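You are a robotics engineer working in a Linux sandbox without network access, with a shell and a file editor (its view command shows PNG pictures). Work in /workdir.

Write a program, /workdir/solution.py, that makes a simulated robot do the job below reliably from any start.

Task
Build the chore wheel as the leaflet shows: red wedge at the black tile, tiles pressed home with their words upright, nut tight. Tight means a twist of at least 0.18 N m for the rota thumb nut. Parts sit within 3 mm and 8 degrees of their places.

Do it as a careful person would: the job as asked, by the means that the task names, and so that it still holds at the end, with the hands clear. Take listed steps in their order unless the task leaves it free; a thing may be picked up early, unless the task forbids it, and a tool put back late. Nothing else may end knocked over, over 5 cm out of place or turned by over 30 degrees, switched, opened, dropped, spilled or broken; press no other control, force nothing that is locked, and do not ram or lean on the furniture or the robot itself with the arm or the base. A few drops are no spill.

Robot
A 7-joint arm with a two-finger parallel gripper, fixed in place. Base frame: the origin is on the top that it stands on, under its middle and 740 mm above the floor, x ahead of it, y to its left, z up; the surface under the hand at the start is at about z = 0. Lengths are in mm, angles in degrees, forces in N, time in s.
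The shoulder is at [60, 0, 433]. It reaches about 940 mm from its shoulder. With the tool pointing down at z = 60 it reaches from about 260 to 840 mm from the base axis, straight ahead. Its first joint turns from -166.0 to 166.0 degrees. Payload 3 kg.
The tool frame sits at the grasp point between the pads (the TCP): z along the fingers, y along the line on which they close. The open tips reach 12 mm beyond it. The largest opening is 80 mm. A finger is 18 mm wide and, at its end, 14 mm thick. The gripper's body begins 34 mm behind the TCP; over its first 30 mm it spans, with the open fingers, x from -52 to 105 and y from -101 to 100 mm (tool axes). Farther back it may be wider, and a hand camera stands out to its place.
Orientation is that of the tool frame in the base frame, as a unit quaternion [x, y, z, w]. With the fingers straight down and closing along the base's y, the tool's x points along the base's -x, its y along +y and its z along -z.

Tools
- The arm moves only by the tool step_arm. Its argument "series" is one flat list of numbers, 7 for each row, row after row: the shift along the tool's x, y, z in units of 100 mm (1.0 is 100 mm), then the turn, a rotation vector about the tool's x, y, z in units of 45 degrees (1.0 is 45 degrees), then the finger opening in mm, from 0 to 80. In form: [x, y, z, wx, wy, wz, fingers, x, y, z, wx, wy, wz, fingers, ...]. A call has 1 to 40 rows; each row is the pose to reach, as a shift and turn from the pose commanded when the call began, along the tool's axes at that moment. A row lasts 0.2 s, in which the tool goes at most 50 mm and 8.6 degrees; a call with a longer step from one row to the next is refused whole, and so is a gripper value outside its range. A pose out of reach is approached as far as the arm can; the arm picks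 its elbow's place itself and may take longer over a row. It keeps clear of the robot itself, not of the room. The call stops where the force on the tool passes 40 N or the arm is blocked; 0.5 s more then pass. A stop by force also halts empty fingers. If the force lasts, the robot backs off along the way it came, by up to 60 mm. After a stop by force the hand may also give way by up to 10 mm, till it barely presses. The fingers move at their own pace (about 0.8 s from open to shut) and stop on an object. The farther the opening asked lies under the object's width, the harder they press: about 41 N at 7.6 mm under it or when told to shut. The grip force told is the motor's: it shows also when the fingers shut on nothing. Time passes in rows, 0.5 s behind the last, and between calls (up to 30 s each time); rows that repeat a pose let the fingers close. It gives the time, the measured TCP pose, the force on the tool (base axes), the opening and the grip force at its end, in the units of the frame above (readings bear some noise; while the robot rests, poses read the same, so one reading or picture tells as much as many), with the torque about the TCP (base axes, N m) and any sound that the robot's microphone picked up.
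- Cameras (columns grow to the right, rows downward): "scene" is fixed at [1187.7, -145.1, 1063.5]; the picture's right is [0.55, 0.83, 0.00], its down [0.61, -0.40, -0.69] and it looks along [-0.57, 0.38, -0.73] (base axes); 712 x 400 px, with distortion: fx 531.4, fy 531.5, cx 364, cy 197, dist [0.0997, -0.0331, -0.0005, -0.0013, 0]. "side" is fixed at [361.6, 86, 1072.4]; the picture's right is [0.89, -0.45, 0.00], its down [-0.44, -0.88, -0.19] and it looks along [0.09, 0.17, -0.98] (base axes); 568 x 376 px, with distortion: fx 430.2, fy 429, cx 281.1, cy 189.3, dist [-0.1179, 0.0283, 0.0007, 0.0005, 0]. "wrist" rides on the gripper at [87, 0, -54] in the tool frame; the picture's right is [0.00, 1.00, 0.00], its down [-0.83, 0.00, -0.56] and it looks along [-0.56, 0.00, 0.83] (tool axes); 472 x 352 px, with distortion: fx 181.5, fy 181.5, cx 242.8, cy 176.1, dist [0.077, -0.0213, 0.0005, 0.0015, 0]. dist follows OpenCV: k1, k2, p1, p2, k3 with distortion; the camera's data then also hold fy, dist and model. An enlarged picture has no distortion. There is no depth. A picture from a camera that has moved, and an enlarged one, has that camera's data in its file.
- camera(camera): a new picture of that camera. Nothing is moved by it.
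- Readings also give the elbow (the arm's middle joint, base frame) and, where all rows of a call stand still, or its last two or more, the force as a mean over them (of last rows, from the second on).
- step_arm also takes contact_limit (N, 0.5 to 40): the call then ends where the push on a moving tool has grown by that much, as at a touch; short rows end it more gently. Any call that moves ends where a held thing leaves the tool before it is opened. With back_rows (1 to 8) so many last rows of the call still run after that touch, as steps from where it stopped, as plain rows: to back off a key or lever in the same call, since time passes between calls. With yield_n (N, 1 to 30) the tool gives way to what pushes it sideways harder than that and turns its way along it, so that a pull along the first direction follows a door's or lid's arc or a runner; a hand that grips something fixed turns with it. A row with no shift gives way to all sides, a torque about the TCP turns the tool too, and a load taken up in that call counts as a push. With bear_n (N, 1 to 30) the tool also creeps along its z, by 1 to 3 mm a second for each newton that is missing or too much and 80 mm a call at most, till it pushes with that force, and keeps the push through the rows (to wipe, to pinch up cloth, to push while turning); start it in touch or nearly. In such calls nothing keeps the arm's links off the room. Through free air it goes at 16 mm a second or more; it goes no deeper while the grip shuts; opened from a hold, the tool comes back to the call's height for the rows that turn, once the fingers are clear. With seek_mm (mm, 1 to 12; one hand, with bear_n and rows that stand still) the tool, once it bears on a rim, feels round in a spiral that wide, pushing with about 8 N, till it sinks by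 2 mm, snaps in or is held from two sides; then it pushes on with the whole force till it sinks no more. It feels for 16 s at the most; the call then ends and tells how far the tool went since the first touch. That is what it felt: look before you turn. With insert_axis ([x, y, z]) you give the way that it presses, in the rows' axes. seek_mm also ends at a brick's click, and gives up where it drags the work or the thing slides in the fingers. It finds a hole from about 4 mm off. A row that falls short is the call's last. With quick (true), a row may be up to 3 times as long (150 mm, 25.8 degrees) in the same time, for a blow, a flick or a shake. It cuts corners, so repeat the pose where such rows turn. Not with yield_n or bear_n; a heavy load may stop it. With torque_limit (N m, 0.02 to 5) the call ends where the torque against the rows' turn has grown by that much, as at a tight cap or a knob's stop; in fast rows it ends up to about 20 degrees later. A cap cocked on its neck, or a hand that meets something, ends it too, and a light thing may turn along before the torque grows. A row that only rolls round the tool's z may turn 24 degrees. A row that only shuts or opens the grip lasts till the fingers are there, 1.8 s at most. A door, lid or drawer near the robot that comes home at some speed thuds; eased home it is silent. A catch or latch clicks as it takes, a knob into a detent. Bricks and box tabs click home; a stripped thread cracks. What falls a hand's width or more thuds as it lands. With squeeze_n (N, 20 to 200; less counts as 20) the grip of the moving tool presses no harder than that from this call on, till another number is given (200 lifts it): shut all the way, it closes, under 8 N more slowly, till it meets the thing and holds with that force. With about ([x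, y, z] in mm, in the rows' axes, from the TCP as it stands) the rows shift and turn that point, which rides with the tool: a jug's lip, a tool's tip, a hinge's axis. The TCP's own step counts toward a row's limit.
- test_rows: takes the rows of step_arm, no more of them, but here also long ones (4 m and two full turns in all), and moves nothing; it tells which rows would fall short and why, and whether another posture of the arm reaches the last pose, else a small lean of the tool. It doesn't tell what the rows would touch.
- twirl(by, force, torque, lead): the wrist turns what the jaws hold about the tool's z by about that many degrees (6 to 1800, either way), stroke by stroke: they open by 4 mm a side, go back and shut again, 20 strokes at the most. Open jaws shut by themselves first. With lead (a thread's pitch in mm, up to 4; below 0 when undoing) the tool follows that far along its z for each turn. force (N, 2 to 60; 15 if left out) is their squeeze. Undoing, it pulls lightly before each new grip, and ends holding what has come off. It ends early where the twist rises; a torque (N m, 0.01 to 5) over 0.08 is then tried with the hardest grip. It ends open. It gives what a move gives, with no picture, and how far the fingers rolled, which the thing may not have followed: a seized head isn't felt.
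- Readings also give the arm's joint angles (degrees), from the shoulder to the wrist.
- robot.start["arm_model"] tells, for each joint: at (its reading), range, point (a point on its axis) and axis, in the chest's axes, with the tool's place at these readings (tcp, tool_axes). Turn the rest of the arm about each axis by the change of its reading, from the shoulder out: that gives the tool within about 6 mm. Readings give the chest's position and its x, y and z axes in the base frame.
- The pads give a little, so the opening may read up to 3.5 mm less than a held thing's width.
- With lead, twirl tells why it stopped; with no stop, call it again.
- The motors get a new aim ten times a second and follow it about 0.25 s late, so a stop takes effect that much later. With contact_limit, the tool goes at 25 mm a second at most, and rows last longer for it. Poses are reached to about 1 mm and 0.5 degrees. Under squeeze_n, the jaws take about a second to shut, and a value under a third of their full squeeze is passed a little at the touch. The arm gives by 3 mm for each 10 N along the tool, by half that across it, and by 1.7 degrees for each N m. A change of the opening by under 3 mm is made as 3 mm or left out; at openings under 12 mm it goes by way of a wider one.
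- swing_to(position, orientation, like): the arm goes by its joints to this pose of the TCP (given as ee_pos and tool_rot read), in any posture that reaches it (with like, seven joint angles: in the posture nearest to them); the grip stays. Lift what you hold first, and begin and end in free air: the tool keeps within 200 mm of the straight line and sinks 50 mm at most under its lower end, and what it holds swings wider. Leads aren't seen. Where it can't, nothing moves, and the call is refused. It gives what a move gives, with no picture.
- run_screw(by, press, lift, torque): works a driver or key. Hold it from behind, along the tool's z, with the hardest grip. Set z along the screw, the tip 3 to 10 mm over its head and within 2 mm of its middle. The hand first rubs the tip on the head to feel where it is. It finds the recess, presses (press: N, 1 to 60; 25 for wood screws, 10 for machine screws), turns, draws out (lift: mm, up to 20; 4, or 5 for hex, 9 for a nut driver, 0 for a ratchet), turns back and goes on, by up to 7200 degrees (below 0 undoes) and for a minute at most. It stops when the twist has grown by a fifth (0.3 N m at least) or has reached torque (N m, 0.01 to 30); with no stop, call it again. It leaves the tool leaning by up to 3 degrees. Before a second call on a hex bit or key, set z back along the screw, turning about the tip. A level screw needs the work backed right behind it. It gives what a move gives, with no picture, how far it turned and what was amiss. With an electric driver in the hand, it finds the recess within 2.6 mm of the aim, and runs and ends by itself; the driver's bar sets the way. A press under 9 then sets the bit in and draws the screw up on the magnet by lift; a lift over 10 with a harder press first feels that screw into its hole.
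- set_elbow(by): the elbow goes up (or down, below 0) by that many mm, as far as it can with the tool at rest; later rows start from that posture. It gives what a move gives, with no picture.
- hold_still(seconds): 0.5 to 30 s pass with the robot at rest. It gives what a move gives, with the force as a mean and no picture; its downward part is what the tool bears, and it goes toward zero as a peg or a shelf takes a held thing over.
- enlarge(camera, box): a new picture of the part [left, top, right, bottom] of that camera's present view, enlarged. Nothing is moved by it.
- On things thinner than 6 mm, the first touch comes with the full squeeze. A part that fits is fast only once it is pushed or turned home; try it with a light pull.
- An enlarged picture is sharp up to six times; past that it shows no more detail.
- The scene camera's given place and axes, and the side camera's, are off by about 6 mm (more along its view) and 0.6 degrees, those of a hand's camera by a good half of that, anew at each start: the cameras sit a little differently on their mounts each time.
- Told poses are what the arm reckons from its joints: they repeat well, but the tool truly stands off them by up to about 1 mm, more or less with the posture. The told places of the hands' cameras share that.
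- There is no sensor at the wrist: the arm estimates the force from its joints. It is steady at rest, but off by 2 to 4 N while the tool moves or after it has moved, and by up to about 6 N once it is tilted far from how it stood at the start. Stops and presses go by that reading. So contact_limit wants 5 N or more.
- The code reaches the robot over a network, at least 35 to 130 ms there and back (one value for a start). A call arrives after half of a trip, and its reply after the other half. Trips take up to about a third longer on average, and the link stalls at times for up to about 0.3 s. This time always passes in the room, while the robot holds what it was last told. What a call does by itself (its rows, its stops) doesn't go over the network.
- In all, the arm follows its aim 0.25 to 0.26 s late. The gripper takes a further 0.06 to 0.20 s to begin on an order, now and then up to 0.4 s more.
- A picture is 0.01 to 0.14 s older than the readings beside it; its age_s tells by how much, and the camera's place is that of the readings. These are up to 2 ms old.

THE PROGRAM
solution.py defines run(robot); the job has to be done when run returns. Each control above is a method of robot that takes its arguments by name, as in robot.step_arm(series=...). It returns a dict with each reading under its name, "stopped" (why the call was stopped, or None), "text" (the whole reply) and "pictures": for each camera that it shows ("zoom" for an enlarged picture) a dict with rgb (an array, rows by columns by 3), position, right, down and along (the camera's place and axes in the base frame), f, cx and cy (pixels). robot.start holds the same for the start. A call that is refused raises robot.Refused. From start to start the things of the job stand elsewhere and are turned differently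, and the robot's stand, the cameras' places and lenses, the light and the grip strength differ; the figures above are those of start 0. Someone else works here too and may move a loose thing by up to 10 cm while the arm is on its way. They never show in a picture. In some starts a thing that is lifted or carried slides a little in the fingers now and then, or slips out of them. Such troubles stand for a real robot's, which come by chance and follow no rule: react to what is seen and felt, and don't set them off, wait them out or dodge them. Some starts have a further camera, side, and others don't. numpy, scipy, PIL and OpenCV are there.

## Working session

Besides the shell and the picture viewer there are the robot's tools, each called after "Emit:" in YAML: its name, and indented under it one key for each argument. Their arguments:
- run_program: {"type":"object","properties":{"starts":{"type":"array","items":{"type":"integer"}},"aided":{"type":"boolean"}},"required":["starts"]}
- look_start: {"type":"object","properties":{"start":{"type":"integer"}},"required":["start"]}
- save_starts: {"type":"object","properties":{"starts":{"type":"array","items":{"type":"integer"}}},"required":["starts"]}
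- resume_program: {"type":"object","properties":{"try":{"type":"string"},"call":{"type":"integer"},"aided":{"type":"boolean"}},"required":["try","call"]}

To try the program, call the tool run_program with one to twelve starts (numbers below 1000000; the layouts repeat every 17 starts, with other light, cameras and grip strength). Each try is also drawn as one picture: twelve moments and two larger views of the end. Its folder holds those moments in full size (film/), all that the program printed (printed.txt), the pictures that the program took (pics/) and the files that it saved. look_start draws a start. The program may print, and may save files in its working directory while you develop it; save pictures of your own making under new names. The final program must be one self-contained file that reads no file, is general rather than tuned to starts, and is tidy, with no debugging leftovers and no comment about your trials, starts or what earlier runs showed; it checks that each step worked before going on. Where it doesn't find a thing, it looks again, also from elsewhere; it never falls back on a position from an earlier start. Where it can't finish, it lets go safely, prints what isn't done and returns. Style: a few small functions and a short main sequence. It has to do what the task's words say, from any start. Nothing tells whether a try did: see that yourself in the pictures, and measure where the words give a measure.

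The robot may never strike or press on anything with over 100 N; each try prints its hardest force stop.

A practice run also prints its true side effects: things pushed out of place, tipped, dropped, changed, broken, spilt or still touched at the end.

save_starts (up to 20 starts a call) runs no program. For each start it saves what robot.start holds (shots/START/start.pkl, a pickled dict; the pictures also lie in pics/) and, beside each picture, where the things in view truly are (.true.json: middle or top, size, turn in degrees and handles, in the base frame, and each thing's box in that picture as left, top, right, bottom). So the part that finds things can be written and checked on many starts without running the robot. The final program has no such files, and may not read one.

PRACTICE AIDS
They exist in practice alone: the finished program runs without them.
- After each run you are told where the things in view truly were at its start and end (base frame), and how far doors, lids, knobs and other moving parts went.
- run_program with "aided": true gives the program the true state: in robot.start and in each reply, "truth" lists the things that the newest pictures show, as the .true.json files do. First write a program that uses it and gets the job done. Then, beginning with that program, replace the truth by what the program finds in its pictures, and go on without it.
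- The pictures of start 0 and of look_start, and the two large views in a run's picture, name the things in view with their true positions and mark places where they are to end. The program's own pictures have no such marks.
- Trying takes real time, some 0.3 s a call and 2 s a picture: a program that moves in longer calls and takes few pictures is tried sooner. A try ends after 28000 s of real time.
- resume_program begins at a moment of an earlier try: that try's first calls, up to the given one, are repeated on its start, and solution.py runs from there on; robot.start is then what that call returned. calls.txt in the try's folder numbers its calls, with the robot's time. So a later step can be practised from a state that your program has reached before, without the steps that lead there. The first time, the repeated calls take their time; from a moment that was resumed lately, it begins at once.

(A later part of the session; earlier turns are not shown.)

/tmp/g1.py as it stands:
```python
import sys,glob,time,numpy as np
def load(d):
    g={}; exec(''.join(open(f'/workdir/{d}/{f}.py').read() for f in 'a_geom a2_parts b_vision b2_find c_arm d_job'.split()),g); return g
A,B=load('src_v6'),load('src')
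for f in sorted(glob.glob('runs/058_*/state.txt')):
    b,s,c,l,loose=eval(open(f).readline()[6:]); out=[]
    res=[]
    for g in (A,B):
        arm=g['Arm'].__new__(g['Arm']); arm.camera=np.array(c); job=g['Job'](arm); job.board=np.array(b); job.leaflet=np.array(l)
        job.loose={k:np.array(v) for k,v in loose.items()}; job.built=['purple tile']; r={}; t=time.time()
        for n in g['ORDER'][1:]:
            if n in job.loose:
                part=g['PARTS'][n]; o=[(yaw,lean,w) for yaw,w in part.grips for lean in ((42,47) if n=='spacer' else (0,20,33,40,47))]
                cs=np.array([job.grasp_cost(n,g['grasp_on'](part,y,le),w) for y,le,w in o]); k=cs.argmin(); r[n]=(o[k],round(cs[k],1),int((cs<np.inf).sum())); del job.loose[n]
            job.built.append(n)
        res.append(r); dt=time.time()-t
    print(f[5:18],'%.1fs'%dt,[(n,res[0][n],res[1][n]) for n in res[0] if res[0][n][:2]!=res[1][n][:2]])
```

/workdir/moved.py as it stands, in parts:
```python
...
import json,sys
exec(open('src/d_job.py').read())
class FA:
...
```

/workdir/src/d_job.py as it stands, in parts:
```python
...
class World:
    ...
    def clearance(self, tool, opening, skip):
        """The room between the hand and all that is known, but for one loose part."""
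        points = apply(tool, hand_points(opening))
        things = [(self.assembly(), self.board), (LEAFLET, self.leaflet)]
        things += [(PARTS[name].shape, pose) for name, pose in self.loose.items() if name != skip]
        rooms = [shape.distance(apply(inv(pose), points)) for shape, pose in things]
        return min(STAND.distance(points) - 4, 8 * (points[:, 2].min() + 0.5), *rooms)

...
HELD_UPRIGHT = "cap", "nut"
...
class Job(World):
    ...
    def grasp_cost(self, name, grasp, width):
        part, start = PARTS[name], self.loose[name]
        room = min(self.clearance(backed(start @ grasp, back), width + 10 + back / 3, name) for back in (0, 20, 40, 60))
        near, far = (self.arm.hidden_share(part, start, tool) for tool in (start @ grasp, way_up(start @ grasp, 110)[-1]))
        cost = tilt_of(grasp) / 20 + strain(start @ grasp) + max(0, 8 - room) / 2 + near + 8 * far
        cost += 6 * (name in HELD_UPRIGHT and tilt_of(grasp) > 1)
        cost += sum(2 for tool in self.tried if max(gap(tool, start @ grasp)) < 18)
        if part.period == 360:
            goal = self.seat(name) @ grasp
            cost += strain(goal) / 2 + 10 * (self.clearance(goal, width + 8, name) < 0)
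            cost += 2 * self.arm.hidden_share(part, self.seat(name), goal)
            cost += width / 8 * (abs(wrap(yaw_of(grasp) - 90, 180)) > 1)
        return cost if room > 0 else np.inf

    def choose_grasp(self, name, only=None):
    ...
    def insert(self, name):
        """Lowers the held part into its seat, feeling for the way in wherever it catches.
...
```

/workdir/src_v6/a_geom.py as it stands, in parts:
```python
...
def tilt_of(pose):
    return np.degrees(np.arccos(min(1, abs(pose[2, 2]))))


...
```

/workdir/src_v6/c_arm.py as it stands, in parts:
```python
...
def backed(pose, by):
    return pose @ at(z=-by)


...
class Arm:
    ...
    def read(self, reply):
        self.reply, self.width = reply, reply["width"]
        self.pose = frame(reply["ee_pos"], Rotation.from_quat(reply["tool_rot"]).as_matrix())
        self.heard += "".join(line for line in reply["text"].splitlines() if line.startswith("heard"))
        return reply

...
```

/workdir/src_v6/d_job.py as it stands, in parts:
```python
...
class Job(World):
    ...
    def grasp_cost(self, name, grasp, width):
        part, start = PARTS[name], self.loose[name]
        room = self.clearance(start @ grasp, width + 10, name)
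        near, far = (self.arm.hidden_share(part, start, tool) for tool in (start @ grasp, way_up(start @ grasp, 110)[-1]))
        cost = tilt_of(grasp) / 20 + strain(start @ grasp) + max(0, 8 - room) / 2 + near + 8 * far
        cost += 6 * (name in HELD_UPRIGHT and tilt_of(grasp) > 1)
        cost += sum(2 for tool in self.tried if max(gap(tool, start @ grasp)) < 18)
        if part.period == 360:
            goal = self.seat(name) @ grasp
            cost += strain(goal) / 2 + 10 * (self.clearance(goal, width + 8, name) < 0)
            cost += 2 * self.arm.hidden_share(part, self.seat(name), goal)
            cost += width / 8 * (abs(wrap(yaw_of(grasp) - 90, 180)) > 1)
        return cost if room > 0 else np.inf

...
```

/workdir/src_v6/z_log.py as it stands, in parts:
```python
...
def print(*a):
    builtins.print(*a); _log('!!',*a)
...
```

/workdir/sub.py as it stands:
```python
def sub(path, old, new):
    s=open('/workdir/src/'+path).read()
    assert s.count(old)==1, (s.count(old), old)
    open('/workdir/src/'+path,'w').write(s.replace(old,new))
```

```bash
cd /workdir && python3 - <<'E'
import sys; sys.path.insert(0,'/workdir')
from sub import sub
sub('d_job.py','''        room = min(self.clearance(backed(start @ grasp, back), width + 10 + back / 3, name) for back in (0, 20, 40, 60))
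''','''        room = self.clearance(start @ grasp, width + 10, name)
        if room <= 0:
            return np.inf
''')
sub('d_job.py','''        cost += 6 * (name in HELD_UPRIGHT and tilt_of(grasp) > 1)
''','''        cost += 12 * any(self.clearance(backed(start @ grasp, back), width + 10 + back / 3, name) < 1 for back in (20, 40, 60))
        cost += 6 * (name in HELD_UPRIGHT and tilt_of(grasp) > 1)
''')
sub('d_job.py','''        return cost if room > 0 else np.inf
''','''        return cost
''')
E
python3 /tmp/g1.py; cat > /tmp/g2.py <<'E'
exec(open('/tmp/g1.py').read().split('for f in sorted')[0])
for f,p in (('runs/058_start92',(364.4,282.9,17.8)),('runs/048_start89',(359,296.4,17.9))):
    b,s,c,l,loose=eval(open(f+'/state.txt').readlines()[2][6:])
    for g in (A,B):
        arm=g['Arm'].__new__(g['Arm']); arm.camera=np.array(c); job=g['Job'](arm); job.board=np.array(b); job.leaflet=np.array(l)
        job.loose={k:np.array(v) for k,v in loose.items()}; job.built=g['ORDER'][:3]; job.loose['spacer']=g['at'](*p); part=g['PARTS']['spacer']
        o=[(yaw,lean,w) for yaw,w in part.grips for lean in (42,47)]; cs=np.array([job.grasp_cost('spacer',g['grasp_on'](part,y,le),w) for y,le,w in o])
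        print(f,[(o[k][:2],round(float(cs[k]),1)) for k in np.argsort(cs)[:4]])
E
python3 /tmp/g2.py
```

```text
058_start100/ 9.5s []
058_start101/ 11.3s []
058_start90/s 10.0s []
058_start91/s 8.8s []
058_start92/s 9.6s []
058_start93/s 9.7s []
058_start94/s 9.9s []
058_start95/s 9.9s []
058_start96/s 9.6s []
058_start97/s 8.4s []
058_start98/s 8.4s [('spacer', ((90, 47, 40), np.float64(2.4), 6), ((75, 47, 40), np.float64(2.4), 6)), ('nut', ((90, 47, 30), np.float64(8.4), 7), ((90, 40, 30), np.float64(8.8), 7))]
058_start99/s 10.2s []
runs/058_start92 [((45, 42), 5.7), ((15, 42), 5.8), ((45, 47), 6.0), ((120, 42), 6.1)]
runs/058_start92 [((45, 42), 5.7), ((15, 42), 5.8), ((45, 47), 6.0), ((120, 42), 6.1)]
runs/048_start89 [((30, 47), 6.1), ((120, 42), 6.1), ((135, 42), 6.2), ((150, 42), 6.3)]
runs/048_start89 [((30, 47), 6.1), ((120, 42), 6.1), ((135, 42), 6.2), ((150, 42), 6.3)]
```

```bash
cd /workdir && python3 - <<'E'
import sys; sys.path.insert(0,'/workdir')
from sub import sub
sub('d_job.py','''any(self.clearance(backed(start @ grasp, back), width + 10 + back / 3, name) < 1 for back in (20, 40, 60))''',
'''any(self.clearance(backed(start @ grasp, back), width + 10, name) < 1.5 for back in (14, 28, 42, 56))''')
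E
python3 /tmp/g2.py; python3 /tmp/g1.py
```

```text
runs/058_start92 [((45, 42), 5.7), ((15, 42), 5.8), ((45, 47), 6.0), ((120, 42), 6.1)]
runs/058_start92 [((120, 42), 6.1), ((15, 47), 6.1), ((135, 42), 6.2), ((150, 42), 6.2)]
runs/048_start89 [((30, 47), 6.1), ((120, 42), 6.1), ((135, 42), 6.2), ((150, 42), 6.3)]
runs/048_start89 [((120, 42), 6.1), ((135, 42), 6.2), ((150, 42), 6.3), ((165, 42), 6.4)]
058_start100/ 11.8s []
058_start101/ 13.3s []
058_start90/s 11.5s []
058_start91/s 10.6s []
058_start92/s 10.7s []
058_start93/s 10.6s []
058_start94/s 11.2s []
058_start95/s 11.5s []
058_start96/s 10.6s []
058_start97/s 10.6s []
058_start98/s 10.1s [('spacer', ((90, 47, 40), np.float64(2.4), 6), ((75, 47, 40), np.float64(2.4), 6)), ('nut', ((90, 47, 30), np.float64(8.4), 7), ((90, 40, 30), np.float64(8.8), 7))]
058_start99/s 11.9s []
```

```bash
cd /workdir && sh build.sh src/z_log.py && python3 -c "import ast;ast.parse(open('solution.py').read())"
```

```text
(no output)
```

Emit:
run_program:
  starts: [88,96]
  aided: true

```text
start 88: the program ran to its end; ended at 802 s after 411 calls; force stops 0; side effects: none; picture: runs/059_start88/film.png
truly, at the start (base frame, mm): rota board middle [325.0, 289.0, 41.0], turned -1.0 degrees; nylon spacer middle [123.0, 238.0, 9.0], turned 180.0 degrees; rota disc middle [55.0, 365.0, 23.0], turned 0.0 degrees; hub cap middle [-13.0, 238.0, 17.0], turned -180.0 degrees; red room wedge middle [577.0, 235.0, 17.0], turned -6.0 degrees; yellow room wedge middle [593.0, 396.0, 17.0], turned -6.0 degrees; blue room wedge middle [585.0, 315.0, 17.0], turned -6.0 degrees; rota thumb nut middle [55.0, 238.0, 12.0], turned -180.0 degrees; black bins tile middle [685.0, 218.0, 13.0], turned 84.0 degrees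; green floors tile middle [703.0, 389.0, 13.0], turned 84.0 degrees; purple bath tile middle [694.0, 303.0, 13.0], turned 84.0 degrees; chore wheel leaflet middle [388.0, 603.0, 133.0], turned -1.0 degrees; grey disc tray middle [55.0, 320.0, 6.0], turned 0.0 degrees; hulled strawberry middle [500.0, 790.0, 187.0], turned 180.0 degrees; grey piece tray middle [625.0, 311.0, 6.0], turned -6.0 degrees; green t-shirt middle [-29.0, 588.0, 46.0], its own corners (two of the hem, then the upper outer ends) [[14.0, 687.0, 2.0], [-5.0, 655.0, 2.0], [-69.0, 685.0, 31.0], [-55.0, 685.0, 4.0]], the middle of its top edge [-50.0, 530.0, 79.0], 12% lying open
truly, at the end (base frame, mm): rota board middle [324.0, 288.0, 41.0], turned -1.0 degrees; nylon spacer middle [324.0, 268.0, 23.0], turned 104.0 degrees; rota disc middle [323.0, 267.0, 47.0], turned 0.0 degrees; hub cap middle [324.0, 267.0, 58.0], turned 88.0 degrees; red room wedge middle [324.0, 307.0, 46.0], turned 0.0 degrees; yellow room wedge middle [358.0, 247.0, 46.0], turned -120.0 degrees; blue room wedge middle [289.0, 248.0, 46.0], turned 119.0 degrees; rota thumb nut middle [323.0, 268.0, 79.0], turned 65.0 degrees; black bins tile middle [325.0, 365.0, 27.0], turned -1.0 degrees; green floors tile middle [416.0, 196.0, 27.0], turned -1.0 degrees; purple bath tile middle [228.0, 200.0, 27.0], turned -1.0 degrees; chore wheel leaflet middle [388.0, 603.0, 133.0], turned -1.0 degrees; grey disc tray middle [55.0, 320.0, 6.0], turned 0.0 degrees; grey piece tray middle [625.0, 311.0, 6.0], turned -6.0 degrees; blue network plug middle [668.0, 497.0, 7.0], turned -157.0 degrees
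black tile - the fingers missed it
nut - it slipped out of the fingers
The chore wheel is built and its nut is tight.

start 96: the program ran to its end; ended at 955 s after 558 calls; force stops 0; side effects: none; picture: runs/059_start96/film.png
truly, at the start (base frame, mm): rota board middle [394.0, 323.0, 41.0], turned -5.0 degrees; nylon spacer middle [173.0, 238.0, 9.0], turned 180.0 degrees; rota disc middle [105.0, 365.0, 23.0], turned 0.0 degrees; hub cap middle [37.0, 238.0, 17.0], turned 180.0 degrees; red room wedge middle [646.0, 237.0, 17.0], turned 3.0 degrees; yellow room wedge middle [639.0, 399.0, 17.0], turned 3.0 degrees; blue room wedge middle [642.0, 318.0, 17.0], turned 3.0 degrees; rota thumb nut middle [105.0, 238.0, 12.0], turned 180.0 degrees; black bins tile middle [756.0, 237.0, 13.0], turned 93.0 degrees; green floors tile middle [748.0, 408.0, 13.0], turned 93.0 degrees; purple bath tile middle [752.0, 322.0, 13.0], turned 93.0 degrees
truly, at the end (base frame, mm): rota board middle [391.0, 322.0, 41.0], turned -5.0 degrees; nylon spacer middle [390.0, 303.0, 23.0], turned 145.0 degrees; rota disc middle [390.0, 302.0, 47.0], turned -5.0 degrees; hub cap middle [390.0, 303.0, 58.0], turned 69.0 degrees; red room wedge middle [393.0, 342.0, 46.0], turned -5.0 degrees; yellow room wedge middle [423.0, 280.0, 46.0], turned -125.0 degrees; blue room wedge middle [353.0, 286.0, 46.0], turned 115.0 degrees; rota thumb nut middle [390.0, 302.0, 79.0], turned -170.0 degrees; black bins tile middle [398.0, 399.0, 27.0], turned -5.0 degrees; green floors tile middle [477.0, 224.0, 27.0], turned -5.0 degrees; purple bath tile middle [290.0, 241.0, 27.0], turned -5.0 degrees; chore wheel leaflet middle [353.0, 593.0, 133.0], turned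 3.0 degrees; grey disc tray middle [105.0, 320.0, 6.0], turned 0.0 degrees; grey piece tray middle [682.0, 319.0, 6.0], turned 3.0 degrees; blue network plug middle [718.0, 496.0, 7.0], turned -157.0 degrees; blue network plug middle [758.0, 496.0, 7.0], turned 29.0 degrees
blue wedge - it slipped out of the fingers
nut - it slipped out of the fingers
nut - it slipped out of the fingers
The chore wheel is built and its nut is tight.
```

Emit:
run_program:
  starts: [102,103,104,105,106,107,108,109,110,111,112,113]

```text
start 102: the program ran to its end; ended at 831 s after 391 calls; force stops 0; side effects: none; picture: runs/060_start102/film.png
truly, at the start (base frame, mm): rota board middle [387.0, 317.0, 41.0], turned -4.0 degrees; nylon spacer middle [173.0, 238.0, 9.0], turned 180.0 degrees; rota disc middle [105.0, 365.0, 23.0], turned 0.0 degrees; hub cap middle [37.0, 238.0, 17.0], turned 180.0 degrees; red room wedge middle [629.0, 241.0, 17.0], turned -4.0 degrees; yellow room wedge middle [640.0, 403.0, 17.0], turned -4.0 degrees; blue room wedge middle [635.0, 322.0, 17.0], turned -4.0 degrees; rota thumb nut middle [105.0, 238.0, 12.0], turned 180.0 degrees; black bins tile middle [739.0, 228.0, 13.0], turned 86.0 degrees; green floors tile middle [750.0, 400.0, 13.0], turned 86.0 degrees; purple bath tile middle [745.0, 314.0, 13.0], turned 86.0 degrees
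truly, at the end (base frame, mm): rota board middle [386.0, 315.0, 41.0], turned -5.0 degrees; nylon spacer middle [384.0, 295.0, 23.0], turned 145.0 degrees; rota disc middle [384.0, 294.0, 47.0], turned -4.0 degrees; hub cap middle [385.0, 294.0, 58.0], turned -144.0 degrees; red room wedge middle [387.0, 334.0, 46.0], turned -4.0 degrees; yellow room wedge middle [418.0, 273.0, 46.0], turned -124.0 degrees; blue room wedge middle [349.0, 277.0, 46.0], turned 116.0 degrees; rota thumb nut middle [384.0, 295.0, 79.0], turned 93.0 degrees; black bins tile middle [393.0, 391.0, 27.0], turned -5.0 degrees; green floors tile middle [472.0, 217.0, 27.0], turned -5.0 degrees; purple bath tile middle [285.0, 233.0, 27.0], turned -5.0 degrees; grey disc tray middle [105.0, 320.0, 6.0], turned 0.0 degrees; chore wheel leaflet middle [364.0, 619.0, 133.0], turned 1.0 degrees; grey piece tray middle [675.0, 319.0, 6.0], turned -4.0 degrees; blue network plug middle [718.0, 496.0, 7.0], turned -157.0 degrees
cap - the fingers missed it
The chore wheel is built and its nut is tight.

start 103: the program ran to its end; ended at 793 s after 392 calls; force stops 0; side effects: none; picture: runs/060_start103/film.png
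truly, at the start (base frame, mm): rota board middle [303.0, 305.0, 41.0], turned 1.0 degrees; nylon spacer middle [76.0, 242.0, 9.0], turned -179.0 degrees; rota disc middle [6.0, 368.0, 23.0], turned 1.0 degrees; hub cap middle [-60.0, 239.0, 17.0], turned -179.0 degrees; red room wedge middle [535.0, 239.0, 17.0], turned 0.0 degrees; yellow room wedge middle [535.0, 401.0, 17.0], turned 0.0 degrees; blue room wedge middle [535.0, 320.0, 17.0], turned 0.0 degrees; rota thumb nut middle [8.0, 241.0, 12.0], turned -179.0 degrees; black bins tile middle [645.0, 234.0, 13.0], turned 90.0 degrees; green floors tile middle [645.0, 406.0, 13.0], turned 90.0 degrees; purple bath tile middle [645.0, 320.0, 13.0], turned 90.0 degrees; green t-shirt middle [-79.0, 588.0, 46.0], its own corners (two of the hem, then the upper outer ends) [[-36.0, 687.0, 2.0], [-55.0, 655.0, 2.0], [-119.0, 685.0, 31.0], [-105.0, 685.0, 4.0]], the middle of its top edge [-100.0, 530.0, 79.0], 12% lying open; chore wheel leaflet middle [352.0, 612.0, 133.0], turned 2.0 degrees; grey disc tray middle [7.0, 323.0, 6.0], turned 1.0 degrees
truly, at the end (base frame, mm): rota board middle [298.0, 303.0, 41.0], turned 0.0 degrees; nylon spacer middle [298.0, 283.0, 23.0], turned 98.0 degrees; rota disc middle [297.0, 284.0, 47.0], turned 0.0 degrees; hub cap middle [298.0, 284.0, 58.0], turned 73.0 degrees; red room wedge middle [297.0, 324.0, 46.0], turned 0.0 degrees; yellow room wedge middle [332.0, 264.0, 46.0], turned -120.0 degrees; blue room wedge middle [263.0, 264.0, 46.0], turned 120.0 degrees; rota thumb nut middle [298.0, 283.0, 79.0], turned 71.0 degrees; black bins tile middle [299.0, 380.0, 27.0], turned 0.0 degrees; green floors tile middle [391.0, 213.0, 27.0], turned -1.0 degrees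; purple bath tile middle [203.0, 214.0, 27.0], turned -1.0 degrees; chore wheel leaflet middle [352.0, 612.0, 133.0], turned 2.0 degrees; grey piece tray middle [575.0, 320.0, 6.0], turned 0.0 degrees; grey disc tray middle [7.0, 323.0, 6.0], turned 1.0 degrees; blue network plug middle [618.0, 497.0, 7.0], turned -157.0 degrees; blue network plug middle [658.0, 497.0, 7.0], turned 29.0 degrees
red wedge - the fingers missed it
The chore wheel is built and its nut is tight.

start 104: the program ran to its end; ended at 772 s after 376 calls; force stops 0; side effects: none; picture: runs/060_start104/film.png
truly, at the start (base frame, mm): rota board middle [383.0, 291.0, 41.0], turned -4.0 degrees; nylon spacer middle [174.0, 244.0, 9.0], turned -177.0 degrees; rota disc middle [100.0, 368.0, 23.0], turned 3.0 degrees; hub cap middle [38.0, 238.0, 17.0], turned -177.0 degrees; red room wedge middle [632.0, 234.0, 17.0], turned 1.0 degrees; yellow room wedge middle [629.0, 395.0, 17.0], turned 1.0 degrees; blue room wedge middle [631.0, 314.0, 17.0], turned 1.0 degrees; rota thumb nut middle [106.0, 241.0, 12.0], turned -177.0 degrees; black bins tile middle [742.0, 230.0, 13.0], turned 91.0 degrees; green floors tile middle [739.0, 402.0, 13.0], turned 91.0 degrees; purple bath tile middle [741.0, 316.0, 13.0], turned 91.0 degrees; grey piece tray middle [671.0, 315.0, 6.0], turned 1.0 degrees; chore wheel leaflet middle [446.0, 587.0, 133.0], turned 2.0 degrees
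truly, at the end (base frame, mm): rota board middle [385.0, 285.0, 41.0], turned -4.0 degrees; nylon spacer middle [383.0, 266.0, 23.0], turned 103.0 degrees; rota disc middle [383.0, 265.0, 47.0], turned -3.0 degrees; hub cap middle [383.0, 265.0, 58.0], turned 131.0 degrees; red room wedge middle [385.0, 305.0, 46.0], turned -3.0 degrees; yellow room wedge middle [417.0, 243.0, 46.0], turned -123.0 degrees; blue room wedge middle [347.0, 247.0, 46.0], turned 116.0 degrees; rota thumb nut middle [383.0, 265.0, 79.0], turned 96.0 degrees; black bins tile middle [390.0, 362.0, 27.0], turned -4.0 degrees; green floors tile middle [473.0, 189.0, 27.0], turned -4.0 degrees; purple bath tile middle [285.0, 202.0, 27.0], turned -4.0 degrees; grey disc tray middle [102.0, 323.0, 6.0], turned 3.0 degrees; chore wheel leaflet middle [446.0, 587.0, 133.0], turned 2.0 degrees; grey piece tray middle [671.0, 315.0, 6.0], turned 1.0 degrees; blue network plug middle [718.0, 496.0, 7.0], turned -157.0 degrees
The chore wheel is built and its nut is tight.

start 105: the program ran to its end; ended at 763 s after 365 calls; force stops 0; side effects: none; picture: runs/060_start105/film.png
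truly, at the start (base frame, mm): rota board middle [325.0, 289.0, 41.0], turned -1.0 degrees; nylon spacer middle [123.0, 238.0, 9.0], turned 180.0 degrees; rota disc middle [55.0, 365.0, 23.0], turned 0.0 degrees; hub cap middle [-13.0, 238.0, 17.0], turned 180.0 degrees; red room wedge middle [577.0, 234.0, 17.0], turned -6.0 degrees; yellow room wedge middle [594.0, 396.0, 17.0], turned -6.0 degrees; blue room wedge middle [585.0, 315.0, 17.0], turned -6.0 degrees; rota thumb nut middle [55.0, 238.0, 12.0], turned 180.0 degrees; black bins tile middle [686.0, 218.0, 13.0], turned 84.0 degrees; green floors tile middle [703.0, 389.0, 13.0], turned 84.0 degrees; purple bath tile middle [695.0, 303.0, 13.0], turned 84.0 degrees; grey piece tray middle [625.0, 310.0, 6.0], turned -6.0 degrees
truly, at the end (base frame, mm): rota board middle [326.0, 287.0, 41.0], turned -2.0 degrees; nylon spacer middle [325.0, 267.0, 23.0], turned 102.0 degrees; rota disc middle [326.0, 267.0, 47.0], turned -2.0 degrees; hub cap middle [326.0, 267.0, 58.0], turned 133.0 degrees; red room wedge middle [327.0, 307.0, 46.0], turned -2.0 degrees; yellow room wedge middle [361.0, 246.0, 46.0], turned -122.0 degrees; blue room wedge middle [291.0, 249.0, 46.0], turned 118.0 degrees; rota thumb nut middle [326.0, 267.0, 79.0], turned 69.0 degrees; black bins tile middle [330.0, 364.0, 27.0], turned -2.0 degrees; green floors tile middle [417.0, 194.0, 27.0], turned -2.0 degrees; purple bath tile middle [229.0, 201.0, 27.0], turned -2.0 degrees; grey disc tray middle [55.0, 320.0, 6.0], turned 0.0 degrees; chore wheel leaflet middle [388.0, 603.0, 133.0], turned -1.0 degrees; grey piece tray middle [625.0, 310.0, 6.0], turned -6.0 degrees; blue network plug middle [668.0, 496.0, 7.0], turned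 -157.0 degrees
The chore wheel is built and its nut is tight.

start 106: the program ran to its end; ended at 742 s after 364 calls; force stops 0; side effects: none; picture: runs/060_start106/film.png
truly, at the start (base frame, mm): rota board middle [393.0, 310.0, 41.0], turned -1.0 degrees; nylon spacer middle [183.0, 237.0, 9.0], turned -177.0 degrees; rota disc middle [108.0, 360.0, 23.0], turned 3.0 degrees; hub cap middle [47.0, 230.0, 17.0], turned -177.0 degrees; red room wedge middle [635.0, 239.0, 17.0], turned 0.0 degrees; yellow room wedge middle [635.0, 401.0, 17.0], turned 0.0 degrees; blue room wedge middle [635.0, 320.0, 17.0], turned 0.0 degrees; rota thumb nut middle [115.0, 234.0, 12.0], turned -177.0 degrees; black bins tile middle [745.0, 234.0, 13.0], turned 90.0 degrees; green floors tile middle [745.0, 406.0, 13.0], turned 90.0 degrees; purple bath tile middle [745.0, 320.0, 13.0], turned 90.0 degrees; grey piece tray middle [675.0, 320.0, 6.0], turned 0.0 degrees
truly, at the end (base frame, mm): rota board middle [394.0, 215.0, 41.0], turned 0.0 degrees; nylon spacer middle [394.0, 195.0, 23.0], turned 123.0 degrees; rota disc middle [394.0, 195.0, 47.0], turned -1.0 degrees; hub cap middle [394.0, 195.0, 58.0], turned 154.0 degrees; red room wedge middle [395.0, 235.0, 46.0], turned -1.0 degrees; yellow room wedge middle [429.0, 175.0, 46.0], turned -121.0 degrees; blue room wedge middle [359.0, 175.0, 46.0], turned 119.0 degrees; rota thumb nut middle [394.0, 195.0, 79.0], turned 79.0 degrees; black bins tile middle [395.0, 292.0, 27.0], turned 0.0 degrees; green floors tile middle [488.0, 125.0, 27.0], turned 0.0 degrees; purple bath tile middle [300.0, 126.0, 27.0], turned 0.0 degrees; grey piece tray middle [675.0, 320.0, 6.0],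 turned 0.0 degrees; grey disc tray middle [110.0, 316.0, 6.0], turned 3.0 degrees; chore wheel leaflet middle [439.0, 614.0, 133.0], turned 2.0 degrees
setting up - the board was not made out
The chore wheel is built and its nut is tight.

start 107: the program ran to its end; ended at 829 s after 406 calls; force stops 0; side effects: none; picture: runs/060_start107/film.png
truly, at the start (base frame, mm): rota board middle [376.0, 334.0, 41.0], turned 0.0 degrees; nylon spacer middle [173.0, 238.0, 9.0], turned 180.0 degrees; rota disc middle [105.0, 365.0, 23.0], turned 0.0 degrees; hub cap middle [37.0, 238.0, 17.0], turned 180.0 degrees; red room wedge middle [631.0, 241.0, 17.0], turned -1.0 degrees; yellow room wedge middle [634.0, 403.0, 17.0], turned -1.0 degrees; blue room wedge middle [632.0, 322.0, 17.0], turned -1.0 degrees; rota thumb nut middle [105.0, 238.0, 12.0], turned 180.0 degrees; black bins tile middle [740.0, 233.0, 13.0], turned 89.0 degrees; green floors tile middle [744.0, 405.0, 13.0], turned 89.0 degrees; purple bath tile middle [742.0, 319.0, 13.0], turned 89.0 degrees; grey piece tray middle [672.0, 321.0, 6.0], turned -1.0 degrees; chore wheel leaflet middle [384.0, 601.0, 133.0], turned 3.0 degrees
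truly, at the end (base frame, mm): rota board middle [378.0, 327.0, 41.0], turned 0.0 degrees; nylon spacer middle [378.0, 308.0, 23.0], turned 89.0 degrees; rota disc middle [378.0, 307.0, 47.0], turned -2.0 degrees; hub cap middle [377.0, 307.0, 58.0], turned 77.0 degrees; red room wedge middle [379.0, 347.0, 46.0], turned -1.0 degrees; yellow room wedge middle [411.0, 286.0, 46.0], turned -121.0 degrees; blue room wedge middle [342.0, 288.0, 46.0], turned 118.0 degrees; rota thumb nut middle [378.0, 307.0, 79.0], turned 120.0 degrees; black bins tile middle [378.0, 404.0, 27.0], turned 0.0 degrees; green floors tile middle [472.0, 237.0, 27.0], turned 0.0 degrees; purple bath tile middle [284.0, 237.0, 27.0], turned 0.0 degrees; chore wheel leaflet middle [384.0, 601.0, 133.0], turned 3.0 degrees; grey disc tray middle [105.0, 320.0, 6.0], turned 0.0 degrees; grey piece tray middle [672.0, 321.0, 6.0], turned -1.0 degrees; blue network plug middle [718.0, 496.0, 7.0], turned -157.0 degrees
nut - it slipped out of the fingers
nut - the fingers missed it
The chore wheel is built and its nut is tight.

start 108: the program ran to its end; ended at 754 s after 372 calls; force stops 0; side effects: none; picture: runs/060_start108/film.png
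truly, at the start (base frame, mm): rota board middle [298.0, 302.0, 41.0], turned -3.0 degrees; nylon spacer middle [73.0, 238.0, 9.0], turned 180.0 degrees; rota disc middle [5.0, 365.0, 23.0], turned 0.0 degrees; hub cap middle [-63.0, 238.0, 17.0], turned 180.0 degrees; red room wedge middle [535.0, 239.0, 17.0], turned 0.0 degrees; yellow room wedge middle [535.0, 401.0, 17.0], turned 0.0 degrees; blue room wedge middle [535.0, 320.0, 17.0], turned 0.0 degrees; rota thumb nut middle [5.0, 238.0, 12.0], turned 180.0 degrees; black bins tile middle [645.0, 234.0, 13.0], turned 90.0 degrees; green floors tile middle [645.0, 406.0, 13.0], turned 90.0 degrees; purple bath tile middle [645.0, 320.0, 13.0], turned 90.0 degrees; chore wheel leaflet middle [304.0, 575.0, 133.0], turned 0.0 degrees; grey disc tray middle [5.0, 320.0, 6.0], turned 0.0 degrees; grey piece tray middle [575.0, 320.0, 6.0], turned 0.0 degrees
truly, at the end (base frame, mm): rota board middle [305.0, 243.0, 41.0], turned -6.0 degrees; nylon spacer middle [303.0, 223.0, 23.0], turned 114.0 degrees; rota disc middle [303.0, 222.0, 47.0], turned -6.0 degrees; hub cap middle [303.0, 222.0, 58.0], turned 143.0 degrees; red room wedge middle [307.0, 262.0, 46.0], turned -6.0 degrees; yellow room wedge middle [335.0, 199.0, 46.0], turned -126.0 degrees; blue room wedge middle [267.0, 206.0, 46.0], turned 114.0 degrees; rota thumb nut middle [303.0, 223.0, 79.0], turned 69.0 degrees; black bins tile middle [314.0, 319.0, 27.0], turned -6.0 degrees; green floors tile middle [389.0, 143.0, 27.0], turned -6.0 degrees; purple bath tile middle [202.0, 163.0, 27.0], turned -6.0 degrees; grey piece tray middle [575.0, 320.0, 6.0], turned 0.0 degrees; grey disc tray middle [5.0, 320.0, 6.0], turned 0.0 degrees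; chore wheel leaflet middle [304.0, 575.0, 133.0], turned 0.0 degrees; blue network plug middle [618.0, 496.0, 7.0], turned -157.0 degrees
setting up - the board was not made out
The chore wheel is built and its nut is tight.

start 109: the program ran to its end; ended at 851 s after 420 calls; force stops 0; side effects: none; picture: runs/060_start109/film.png
truly, at the start (base frame, mm): rota board middle [392.0, 300.0, 41.0], turned 1.0 degrees; nylon spacer middle [188.0, 241.0, 9.0], turned -180.0 degrees; rota disc middle [120.0, 368.0, 23.0], turned 0.0 degrees; hub cap middle [52.0, 240.0, 17.0], turned -180.0 degrees; red room wedge middle [626.0, 239.0, 17.0], turned 0.0 degrees; yellow room wedge middle [626.0, 401.0, 17.0], turned 0.0 degrees; blue room wedge middle [626.0, 320.0, 17.0], turned 0.0 degrees; rota thumb nut middle [120.0, 241.0, 12.0], turned -180.0 degrees; black bins tile middle [736.0, 234.0, 13.0], turned 90.0 degrees; green floors tile middle [736.0, 406.0, 13.0], turned 90.0 degrees; purple bath tile middle [736.0, 320.0, 13.0], turned 90.0 degrees; grey disc tray middle [120.0, 323.0, 6.0], turned 0.0 degrees; chore wheel leaflet middle [421.0, 580.0, 133.0], turned -2.0 degrees; green t-shirt middle [21.0, 588.0, 46.0], its own corners (two of the hem, then the upper outer ends) [[64.0, 687.0, 2.0], [46.0, 655.0, 2.0], [-18.0, 686.0, 31.0], [-4.0, 685.0, 4.0]], the middle of its top edge [0.0, 530.0, 79.0], 12% lying open
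truly, at the end (base frame, mm): rota board middle [388.0, 348.0, 41.0], turned -9.0 degrees; nylon spacer middle [385.0, 329.0, 23.0], turned 125.0 degrees; rota disc middle [385.0, 329.0, 47.0], turned -12.0 degrees; hub cap middle [385.0, 328.0, 58.0], turned 64.0 degrees; red room wedge middle [393.0, 368.0, 46.0], turned -13.0 degrees; yellow room wedge middle [415.0, 301.0, 46.0], turned -133.0 degrees; blue room wedge middle [346.0, 316.0, 46.0], turned 107.0 degrees; rota thumb nut middle [385.0, 329.0, 79.0], turned 89.0 degrees; black bins tile middle [401.0, 424.0, 27.0], turned -9.0 degrees; green floors tile middle [466.0, 244.0, 27.0], turned -9.0 degrees; purple bath tile middle [280.0, 275.0, 27.0], turned -10.0 degrees; chore wheel leaflet middle [421.0, 580.0, 133.0], turned -2.0 degrees; grey disc tray middle [116.0, 324.0, 6.0], turned 0.0 degrees; grey piece tray middle [666.0, 320.0, 6.0], turned 0.0 degrees; blue network plug middle [718.0, 496.0, 7.0], turned -157.0 degrees; blue network plug middle [758.0, 496.0, 7.0], turned 29.0 degrees
black tile - it does not go in
black tile - it is not in the fingers
cap - it does not go in
The chore wheel is built and its nut is tight.

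start 110: the program ran to its end; ended at 756 s after 364 calls; force stops 0; side effects: none; picture: runs/060_start110/film.png
truly, at the start (base frame, mm): rota board middle [327.0, 316.0, 41.0], turned 2.0 degrees; nylon spacer middle [123.0, 238.0, 9.0], turned 180.0 degrees; rota disc middle [55.0, 365.0, 23.0], turned 0.0 degrees; hub cap middle [-13.0, 238.0, 17.0], turned 180.0 degrees; red room wedge middle [598.0, 230.0, 17.0], turned 6.0 degrees; yellow room wedge middle [580.0, 391.0, 17.0], turned 6.0 degrees; blue room wedge middle [589.0, 311.0, 17.0], turned 6.0 degrees; rota thumb nut middle [55.0, 238.0, 12.0], turned 180.0 degrees; black bins tile middle [708.0, 237.0, 13.0], turned 96.0 degrees; green floors tile middle [689.0, 408.0, 13.0], turned 96.0 degrees; purple bath tile middle [699.0, 322.0, 13.0], turned 96.0 degrees; chore wheel leaflet middle [366.0, 608.0, 133.0], turned 0.0 degrees; grey piece tray middle [629.0, 315.0, 6.0], turned 6.0 degrees; grey disc tray middle [55.0, 320.0, 6.0], turned 0.0 degrees
truly, at the end (base frame, mm): rota board middle [327.0, 315.0, 41.0], turned 2.0 degrees; nylon spacer middle [328.0, 295.0, 23.0], turned 92.0 degrees; rota disc middle [328.0, 295.0, 47.0], turned 2.0 degrees; hub cap middle [328.0, 295.0, 58.0], turned 137.0 degrees; red room wedge middle [327.0, 335.0, 46.0], turned 2.0 degrees; yellow room wedge middle [364.0, 276.0, 46.0], turned -118.0 degrees; blue room wedge middle [293.0, 274.0, 46.0], turned 122.0 degrees; rota thumb nut middle [327.0, 295.0, 79.0], turned 78.0 degrees; black bins tile middle [325.0, 392.0, 27.0], turned 1.0 degrees; green floors tile middle [423.0, 227.0, 27.0], turned 1.0 degrees; purple bath tile middle [235.0, 222.0, 27.0], turned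 1.0 degrees; chore wheel leaflet middle [366.0, 608.0, 133.0], turned 0.0 degrees; grey disc tray middle [55.0, 320.0, 6.0], turned 0.0 degrees; grey piece tray middle [629.0, 315.0, 6.0], turned 6.0 degrees; blue network plug middle [668.0, 496.0, 7.0], turned -157.0 degrees
The chore wheel is built and its nut is tight.

start 111: the program ran to its end; ended at 929 s after 447 calls; force stops 0; side effects: none; picture: runs/060_start111/film.png
truly, at the start (base frame, mm): rota board middle [279.0, 314.0, 41.0], turned 2.0 degrees; nylon spacer middle [73.0, 238.0, 9.0], turned 180.0 degrees; rota disc middle [5.0, 365.0, 23.0], turned 0.0 degrees; hub cap middle [-63.0, 238.0, 17.0], turned 180.0 degrees; red room wedge middle [532.0, 236.0, 17.0], turned -4.0 degrees; yellow room wedge middle [544.0, 397.0, 17.0], turned -4.0 degrees; blue room wedge middle [538.0, 317.0, 17.0], turned -4.0 degrees; rota thumb nut middle [5.0, 238.0, 12.0], turned 180.0 degrees; black bins tile middle [641.0, 222.0, 13.0], turned 86.0 degrees; green floors tile middle [654.0, 394.0, 13.0], turned 86.0 degrees; purple bath tile middle [648.0, 308.0, 13.0], turned 86.0 degrees; grey piece tray middle [578.0, 313.0, 6.0], turned -4.0 degrees; blue network plug middle [618.0, 496.0, 7.0], turned -157.0 degrees; blue network plug middle [658.0, 496.0, 7.0], turned 29.0 degrees; red network plug middle [746.0, 381.0, 7.0], turned -32.0 degrees; yellow network plug middle [682.0, 496.0, 7.0], turned -96.0 degrees
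truly, at the end (base frame, mm): rota board middle [279.0, 312.0, 41.0], turned 3.0 degrees; nylon spacer middle [280.0, 293.0, 23.0], turned 94.0 degrees; rota disc middle [280.0, 292.0, 47.0], turned 1.0 degrees; hub cap middle [280.0, 291.0, 58.0], turned 103.0 degrees; red room wedge middle [279.0, 332.0, 46.0], turned 1.0 degrees; yellow room wedge middle [315.0, 273.0, 46.0], turned -119.0 degrees; blue room wedge middle [246.0, 272.0, 46.0], turned 121.0 degrees; rota thumb nut middle [280.0, 292.0, 79.0], turned 73.0 degrees; black bins tile middle [274.0, 389.0, 27.0], turned 3.0 degrees; green floors tile middle [378.0, 228.0, 27.0], turned 4.0 degrees; purple bath tile middle [190.0, 217.0, 27.0], turned 3.0 degrees; chore wheel leaflet middle [284.0, 612.0, 133.0], turned -2.0 degrees; grey disc tray middle [5.0, 320.0, 6.0], turned 0.0 degrees; grey piece tray middle [578.0, 313.0, 6.0], turned -4.0 degrees; blue network plug middle [618.0, 496.0, 7.0], turned -157.0 degrees
purple tile - there is no way to its place
purple tile - there is no way to its place
purple tile - there is no way to its place
purple tile - there is no way to its place
The chore wheel is built and its nut is tight.

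start 112: the program ran to its end; ended at 917 s after 469 calls; force stops 0; side effects: none; picture: runs/060_start112/film.png
truly, at the start (base frame, mm): rota board middle [390.0, 320.0, 41.0], turned 0.0 degrees; nylon spacer middle [173.0, 238.0, 9.0], turned 180.0 degrees; rota disc middle [105.0, 365.0, 23.0], turned 0.0 degrees; hub cap middle [37.0, 238.0, 17.0], turned -180.0 degrees; red room wedge middle [629.0, 238.0, 17.0], turned 1.0 degrees; yellow room wedge middle [626.0, 400.0, 17.0], turned 1.0 degrees; blue room wedge middle [628.0, 319.0, 17.0], turned 1.0 degrees; rota thumb nut middle [105.0, 238.0, 12.0], turned -180.0 degrees; black bins tile middle [739.0, 235.0, 13.0], turned 91.0 degrees; green floors tile middle [736.0, 407.0, 13.0], turned 91.0 degrees; purple bath tile middle [738.0, 321.0, 13.0], turned 91.0 degrees; grey disc tray middle [105.0, 320.0, 6.0], turned 0.0 degrees; green t-shirt middle [21.0, 588.0, 46.0], its own corners (two of the hem, then the upper outer ends) [[64.0, 687.0, 2.0], [45.0, 655.0, 2.0], [-19.0, 685.0, 31.0], [-5.0, 685.0, 4.0]], the middle of its top edge [0.0, 530.0, 79.0], 12% lying open; chore wheel leaflet middle [374.0, 600.0, 133.0], turned -5.0 degrees
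truly, at the end (base frame, mm): rota board middle [386.0, 314.0, 41.0], turned 0.0 degrees; nylon spacer middle [386.0, 294.0, 23.0], turned 39.0 degrees; rota disc middle [387.0, 294.0, 47.0], turned 1.0 degrees; hub cap middle [387.0, 294.0, 58.0], turned 77.0 degrees; red room wedge middle [386.0, 334.0, 46.0], turned 1.0 degrees; yellow room wedge middle [422.0, 275.0, 46.0], turned -119.0 degrees; blue room wedge middle [352.0, 273.0, 46.0], turned 121.0 degrees; rota thumb nut middle [386.0, 294.0, 79.0], turned 90.0 degrees; black bins tile middle [386.0, 391.0, 27.0], turned 1.0 degrees; green floors tile middle [480.0, 224.0, 27.0], turned 0.0 degrees; purple bath tile middle [292.0, 224.0, 27.0], turned 0.0 degrees; chore wheel leaflet middle [374.0, 600.0, 133.0], turned -5.0 degrees; grey piece tray middle [668.0, 320.0, 6.0], turned 1.0 degrees; grey disc tray middle [105.0, 320.0, 6.0], turned 0.0 degrees; blue network plug middle [718.0, 497.0, 7.0], turned -157.0 degrees
black tile - it slipped out of the fingers
spacer - it slipped out of the fingers
spacer - the fingers met something
The chore wheel is built and its nut is tight.

start 113: the program ran to its end; ended at 782 s after 398 calls; force stops 0; side effects: none; picture: runs/060_start113/film.png
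truly, at the start (base frame, mm): rota board middle [394.0, 323.0, 41.0], turned -5.0 degrees; nylon spacer middle [173.0, 238.0, 9.0], turned 180.0 degrees; rota disc middle [105.0, 365.0, 23.0], turned 0.0 degrees; hub cap middle [37.0, 238.0, 17.0], turned 180.0 degrees; red room wedge middle [646.0, 237.0, 17.0], turned 3.0 degrees; yellow room wedge middle [639.0, 399.0, 17.0], turned 3.0 degrees; blue room wedge middle [642.0, 318.0, 17.0], turned 3.0 degrees; rota thumb nut middle [105.0, 238.0, 12.0], turned 180.0 degrees; black bins tile middle [756.0, 237.0, 13.0], turned 93.0 degrees; green floors tile middle [748.0, 408.0, 13.0], turned 93.0 degrees; purple bath tile middle [752.0, 322.0, 13.0], turned 93.0 degrees; green t-shirt middle [21.0, 588.0, 46.0], its own corners (two of the hem, then the upper outer ends) [[64.0, 687.0, 2.0], [46.0, 655.0, 2.0], [-18.0, 686.0, 31.0], [-4.0, 685.0, 4.0]], the middle of its top edge [0.0, 530.0, 79.0], 12% lying open; grey disc tray middle [105.0, 320.0, 6.0], turned 0.0 degrees; chore wheel leaflet middle [353.0, 593.0, 133.0], turned 3.0 degrees
truly, at the end (base frame, mm): rota board middle [392.0, 323.0, 41.0], turned -5.0 degrees; nylon spacer middle [391.0, 302.0, 23.0], turned 146.0 degrees; rota disc middle [390.0, 303.0, 47.0], turned -3.0 degrees; hub cap middle [390.0, 303.0, 58.0], turned 88.0 degrees; red room wedge middle [392.0, 343.0, 46.0], turned -3.0 degrees; yellow room wedge middle [424.0, 281.0, 46.0], turned -124.0 degrees; blue room wedge middle [354.0, 285.0, 46.0], turned 118.0 degrees; rota thumb nut middle [390.0, 303.0, 79.0], turned 91.0 degrees; black bins tile middle [399.0, 399.0, 27.0], turned -5.0 degrees; green floors tile middle [478.0, 225.0, 27.0], turned -5.0 degrees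; purple bath tile middle [291.0, 241.0, 27.0], turned -4.0 degrees; chore wheel leaflet middle [353.0, 593.0, 133.0], turned 3.0 degrees; grey disc tray middle [105.0, 320.0, 6.0], turned 0.0 degrees; grey piece tray middle [682.0, 319.0, 6.0], turned 3.0 degrees; blue network plug middle [718.0, 496.0, 7.0], turned -157.0 degrees; blue network plug middle [758.0, 496.0, 7.0], turned 29.0 degrees
black tile - the fingers met something
The chore wheel is built and its nut is tight.
```

```bash
cd /workdir && F='see_wheel|NOT SEEN|examine<|back_out|unwind|shows_seated|let_go'; python3 - <<E
import numpy as np
L=[eval(l[6:]) for l in open('runs/060_start109/state.txt')]
print(*['%.0f,%.0f,%.0f'%(s[0][0][3],s[0][1][3],np.degrees(np.arctan2(s[0][1][0],s[0][0][0]))) for s in L])
E
awk '/GRASP black/{f=1} /GRASP spacer/{f=0} f' runs/060_start109/log.txt | grep -vE "$F" | cut -c1-230 | head -70
```

```text
392,280,1 392,281,1 383,330,-9 383,330,-9 384,328,-9 383,329,-9 386,329,-9 386,329,-9 386,329,-9 385,329,-9 385,329,-10 385,329,-10
GRASP black tile yaw 90 lean 0 56 [715.37  19.09  24.5  179.72] t 148.4
SEEN black tile [735.4 234.    4.4] 90 0 sure 1.85 like 0.83
    feel<pick [735.6 233.7  25.8] F [-1.0, 0.1, -0.1] w 67.0 j [5, -7, 39, -157] t 160.0 
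    pick [735.5 233.7  25.9] F [-1.0, 0.2, 0.0] w 67.0 j [5, -7, 39, -157] t 161.2 
  [43] pick [-0.13  0.   -0.04  0.13  0.02 -0.07] 0.82
    grip<pick [735.5 233.7  25.8] F [-0.6, 0.0, 0.1] w 55.1 j [5, -7, 39, -157] t 163.3 
  [44] see_board<bring<fit_in [-0.09 -0.68 -0.04 -0.02  0.17 -0.04] 0.88
  [45] see_held<bring<fit_in [-0.05  0.49  0.05  0.07 -0.21 -0.05] 0.79
  [46] see_held<bring<fit_in [ 1.69  0.21 -1.75 -0.78 -3.62 -0.66] 0.87
  [47] see_board<see_seat<bring [-0.13  0.29  0.13 -0.05  0.05 -0.05] 0.92
    go<bring [ 0.32 -0.1   8.79 -0.06 -0.2   0.09] F [-1.1, 0.4, -1.9] w 55.1 j [-10, 17, 14, -52] t 174.2 
    feel<insert [ 0.4   0.28  4.28  0.19 -0.12  0.01] F [-1.6, -0.3, 1.9] w 55.1 j [-10, 17, 13, -52] t 176.5 stopped in row 7: touch
    feel<insert [ 0.5   0.27  3.99 -0.14 -0.11  0.25] F [-1.4, -0.3, 1.3] w 55.1 j [-10, 16, 14, -52] t 178.0 stopped in row 4: touch
  [48] see_held<insert<fit_in [ 0.02  0.03 -0.34 -0.01 -1.45 -0.03] 0.83
  [49] see_held<insert<fit_in [-0.87  0.14  1.56  0.6   3.38 -0.21] 0.88
    insert<fit_in [-3.29 -5.59  3.1   1.22 -0.02  0.46] F [4.2, -5.5, 6.1] w 55.1 j [-10, 16, 13, -51] t 185.6 the tool went since the first touch: [-3.3, -6.2, -0.7]
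    feel<insert [-3.7  -5.1   1.49  1.47  0.06  0.46] F [-0.9, -0.4, -1.5] w 55.1 j [-9, 16, 12, -52] t 186.9 heard: snap | stopped in row 3: touch
    feel<insert [-3.73 -5.13  1.49  1.39  0.14  0.46] F [-5.1, -0.5, 1.3] w 55.1 j [-9, 16, 13, -51] t 187.9 
  [50] see_held<insert<fit_in [-0.09 -0.01  0.74  0.29  0.09  0.74] 0.71
  [51] see_held<insert<fit_in [ 2.78 -0.62 -2.92 -0.09 -4.57  0.09] 0.82
    insert<fit_in [ -8.34 -12.88   3.2    5.24   0.55  -0.26] F [-5.3, 0.1, 10.2] w 55.1 j [-9, 13, 13, -49] t 204.4 the tool went since the first touch: [-4.8, -6.6, -1.4]
    feel<insert [ -8.24 -12.89   3.2    5.24   0.55  -0.26] F [-0.8, 0.6, 0.8] w 55.1 j [-9, 13, 13, -49] t 205.8 stopped in row 4: touch
  [52] see_held<insert<fit_in [ 0.21 -0.09 -1.35  0.16 -1.05  0.12] 0.79
  [53] see_held<insert<fit_in [ 0.75 -0.05 -1.61 -0.16 -2.71 -0.32] 0.79
    insert<fit_in [ -9.49 -17.96   4.5    6.7    0.31  -0.02] F [-2.7, -0.9, 0.9] w 55.1 j [-8, 12, 11, -49] t 213.4 the tool went since the first touch: [-1.3, -5.5, 0.0] | stopped in row 2: it sank and bears again, or is held fr
    feel<insert [ -9.49 -17.82   4.5    6.86   0.3   -0.18] F [0.2, -0.1, -0.5] w 55.1 j [-8, 12, 11, -49] t 214.7 stopped in row 3: touch
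  [54] see_held<insert<fit_in [-0.31  0.17  0.28 -0.09  0.76  0.05] 0.78
  [55] see_held<insert<fit_in [-0.57  0.26  0.48  0.03  0.82  0.2 ] 0.79
!! black tile - it does not go in
OVERLOOK [391.72 280.5    0.  ] True t 228.7
  [56] find_board<recover [ 0.15 -0.25  0.79  0.09 -0.08 -0.45] 0.77
BOARD [384.44 329.49   0.07] -9.44531785589065 spin 0
  [57] see_board<bring<fit_in [-1.14  0.66 -0.74 -0.06 -0.03  0.03] 0.77
!! black tile - it is not in the fingers
OVERLOOK [383.36 330.11  -0.  ] True t 248.8
  [58] find_board<recover [ 0.85  2.2   0.02 -0.01 -0.04 -0.25] 0.76
BOARD [384.16 329.68  -0.58] -9.246466051923814 spin 0
  [59] see_board<see_seat<sits [-0.83  0.47  0.23  0.01  0.14  0.02] 0.77
SEATED black tile spin 0 t 258.8
    grip<press_with_tips [398.9 426.3 149.4] F [-1.4, 0.2, -0.8] w 0.0 j [5, -6, 25, -96] t 260.3 
  [61] see_board<see_seat<sits [ 0.04  0.29 -0.03  0.02  0.06  0.04] 0.81
SEATED black tile spin 0 t 267.5
```

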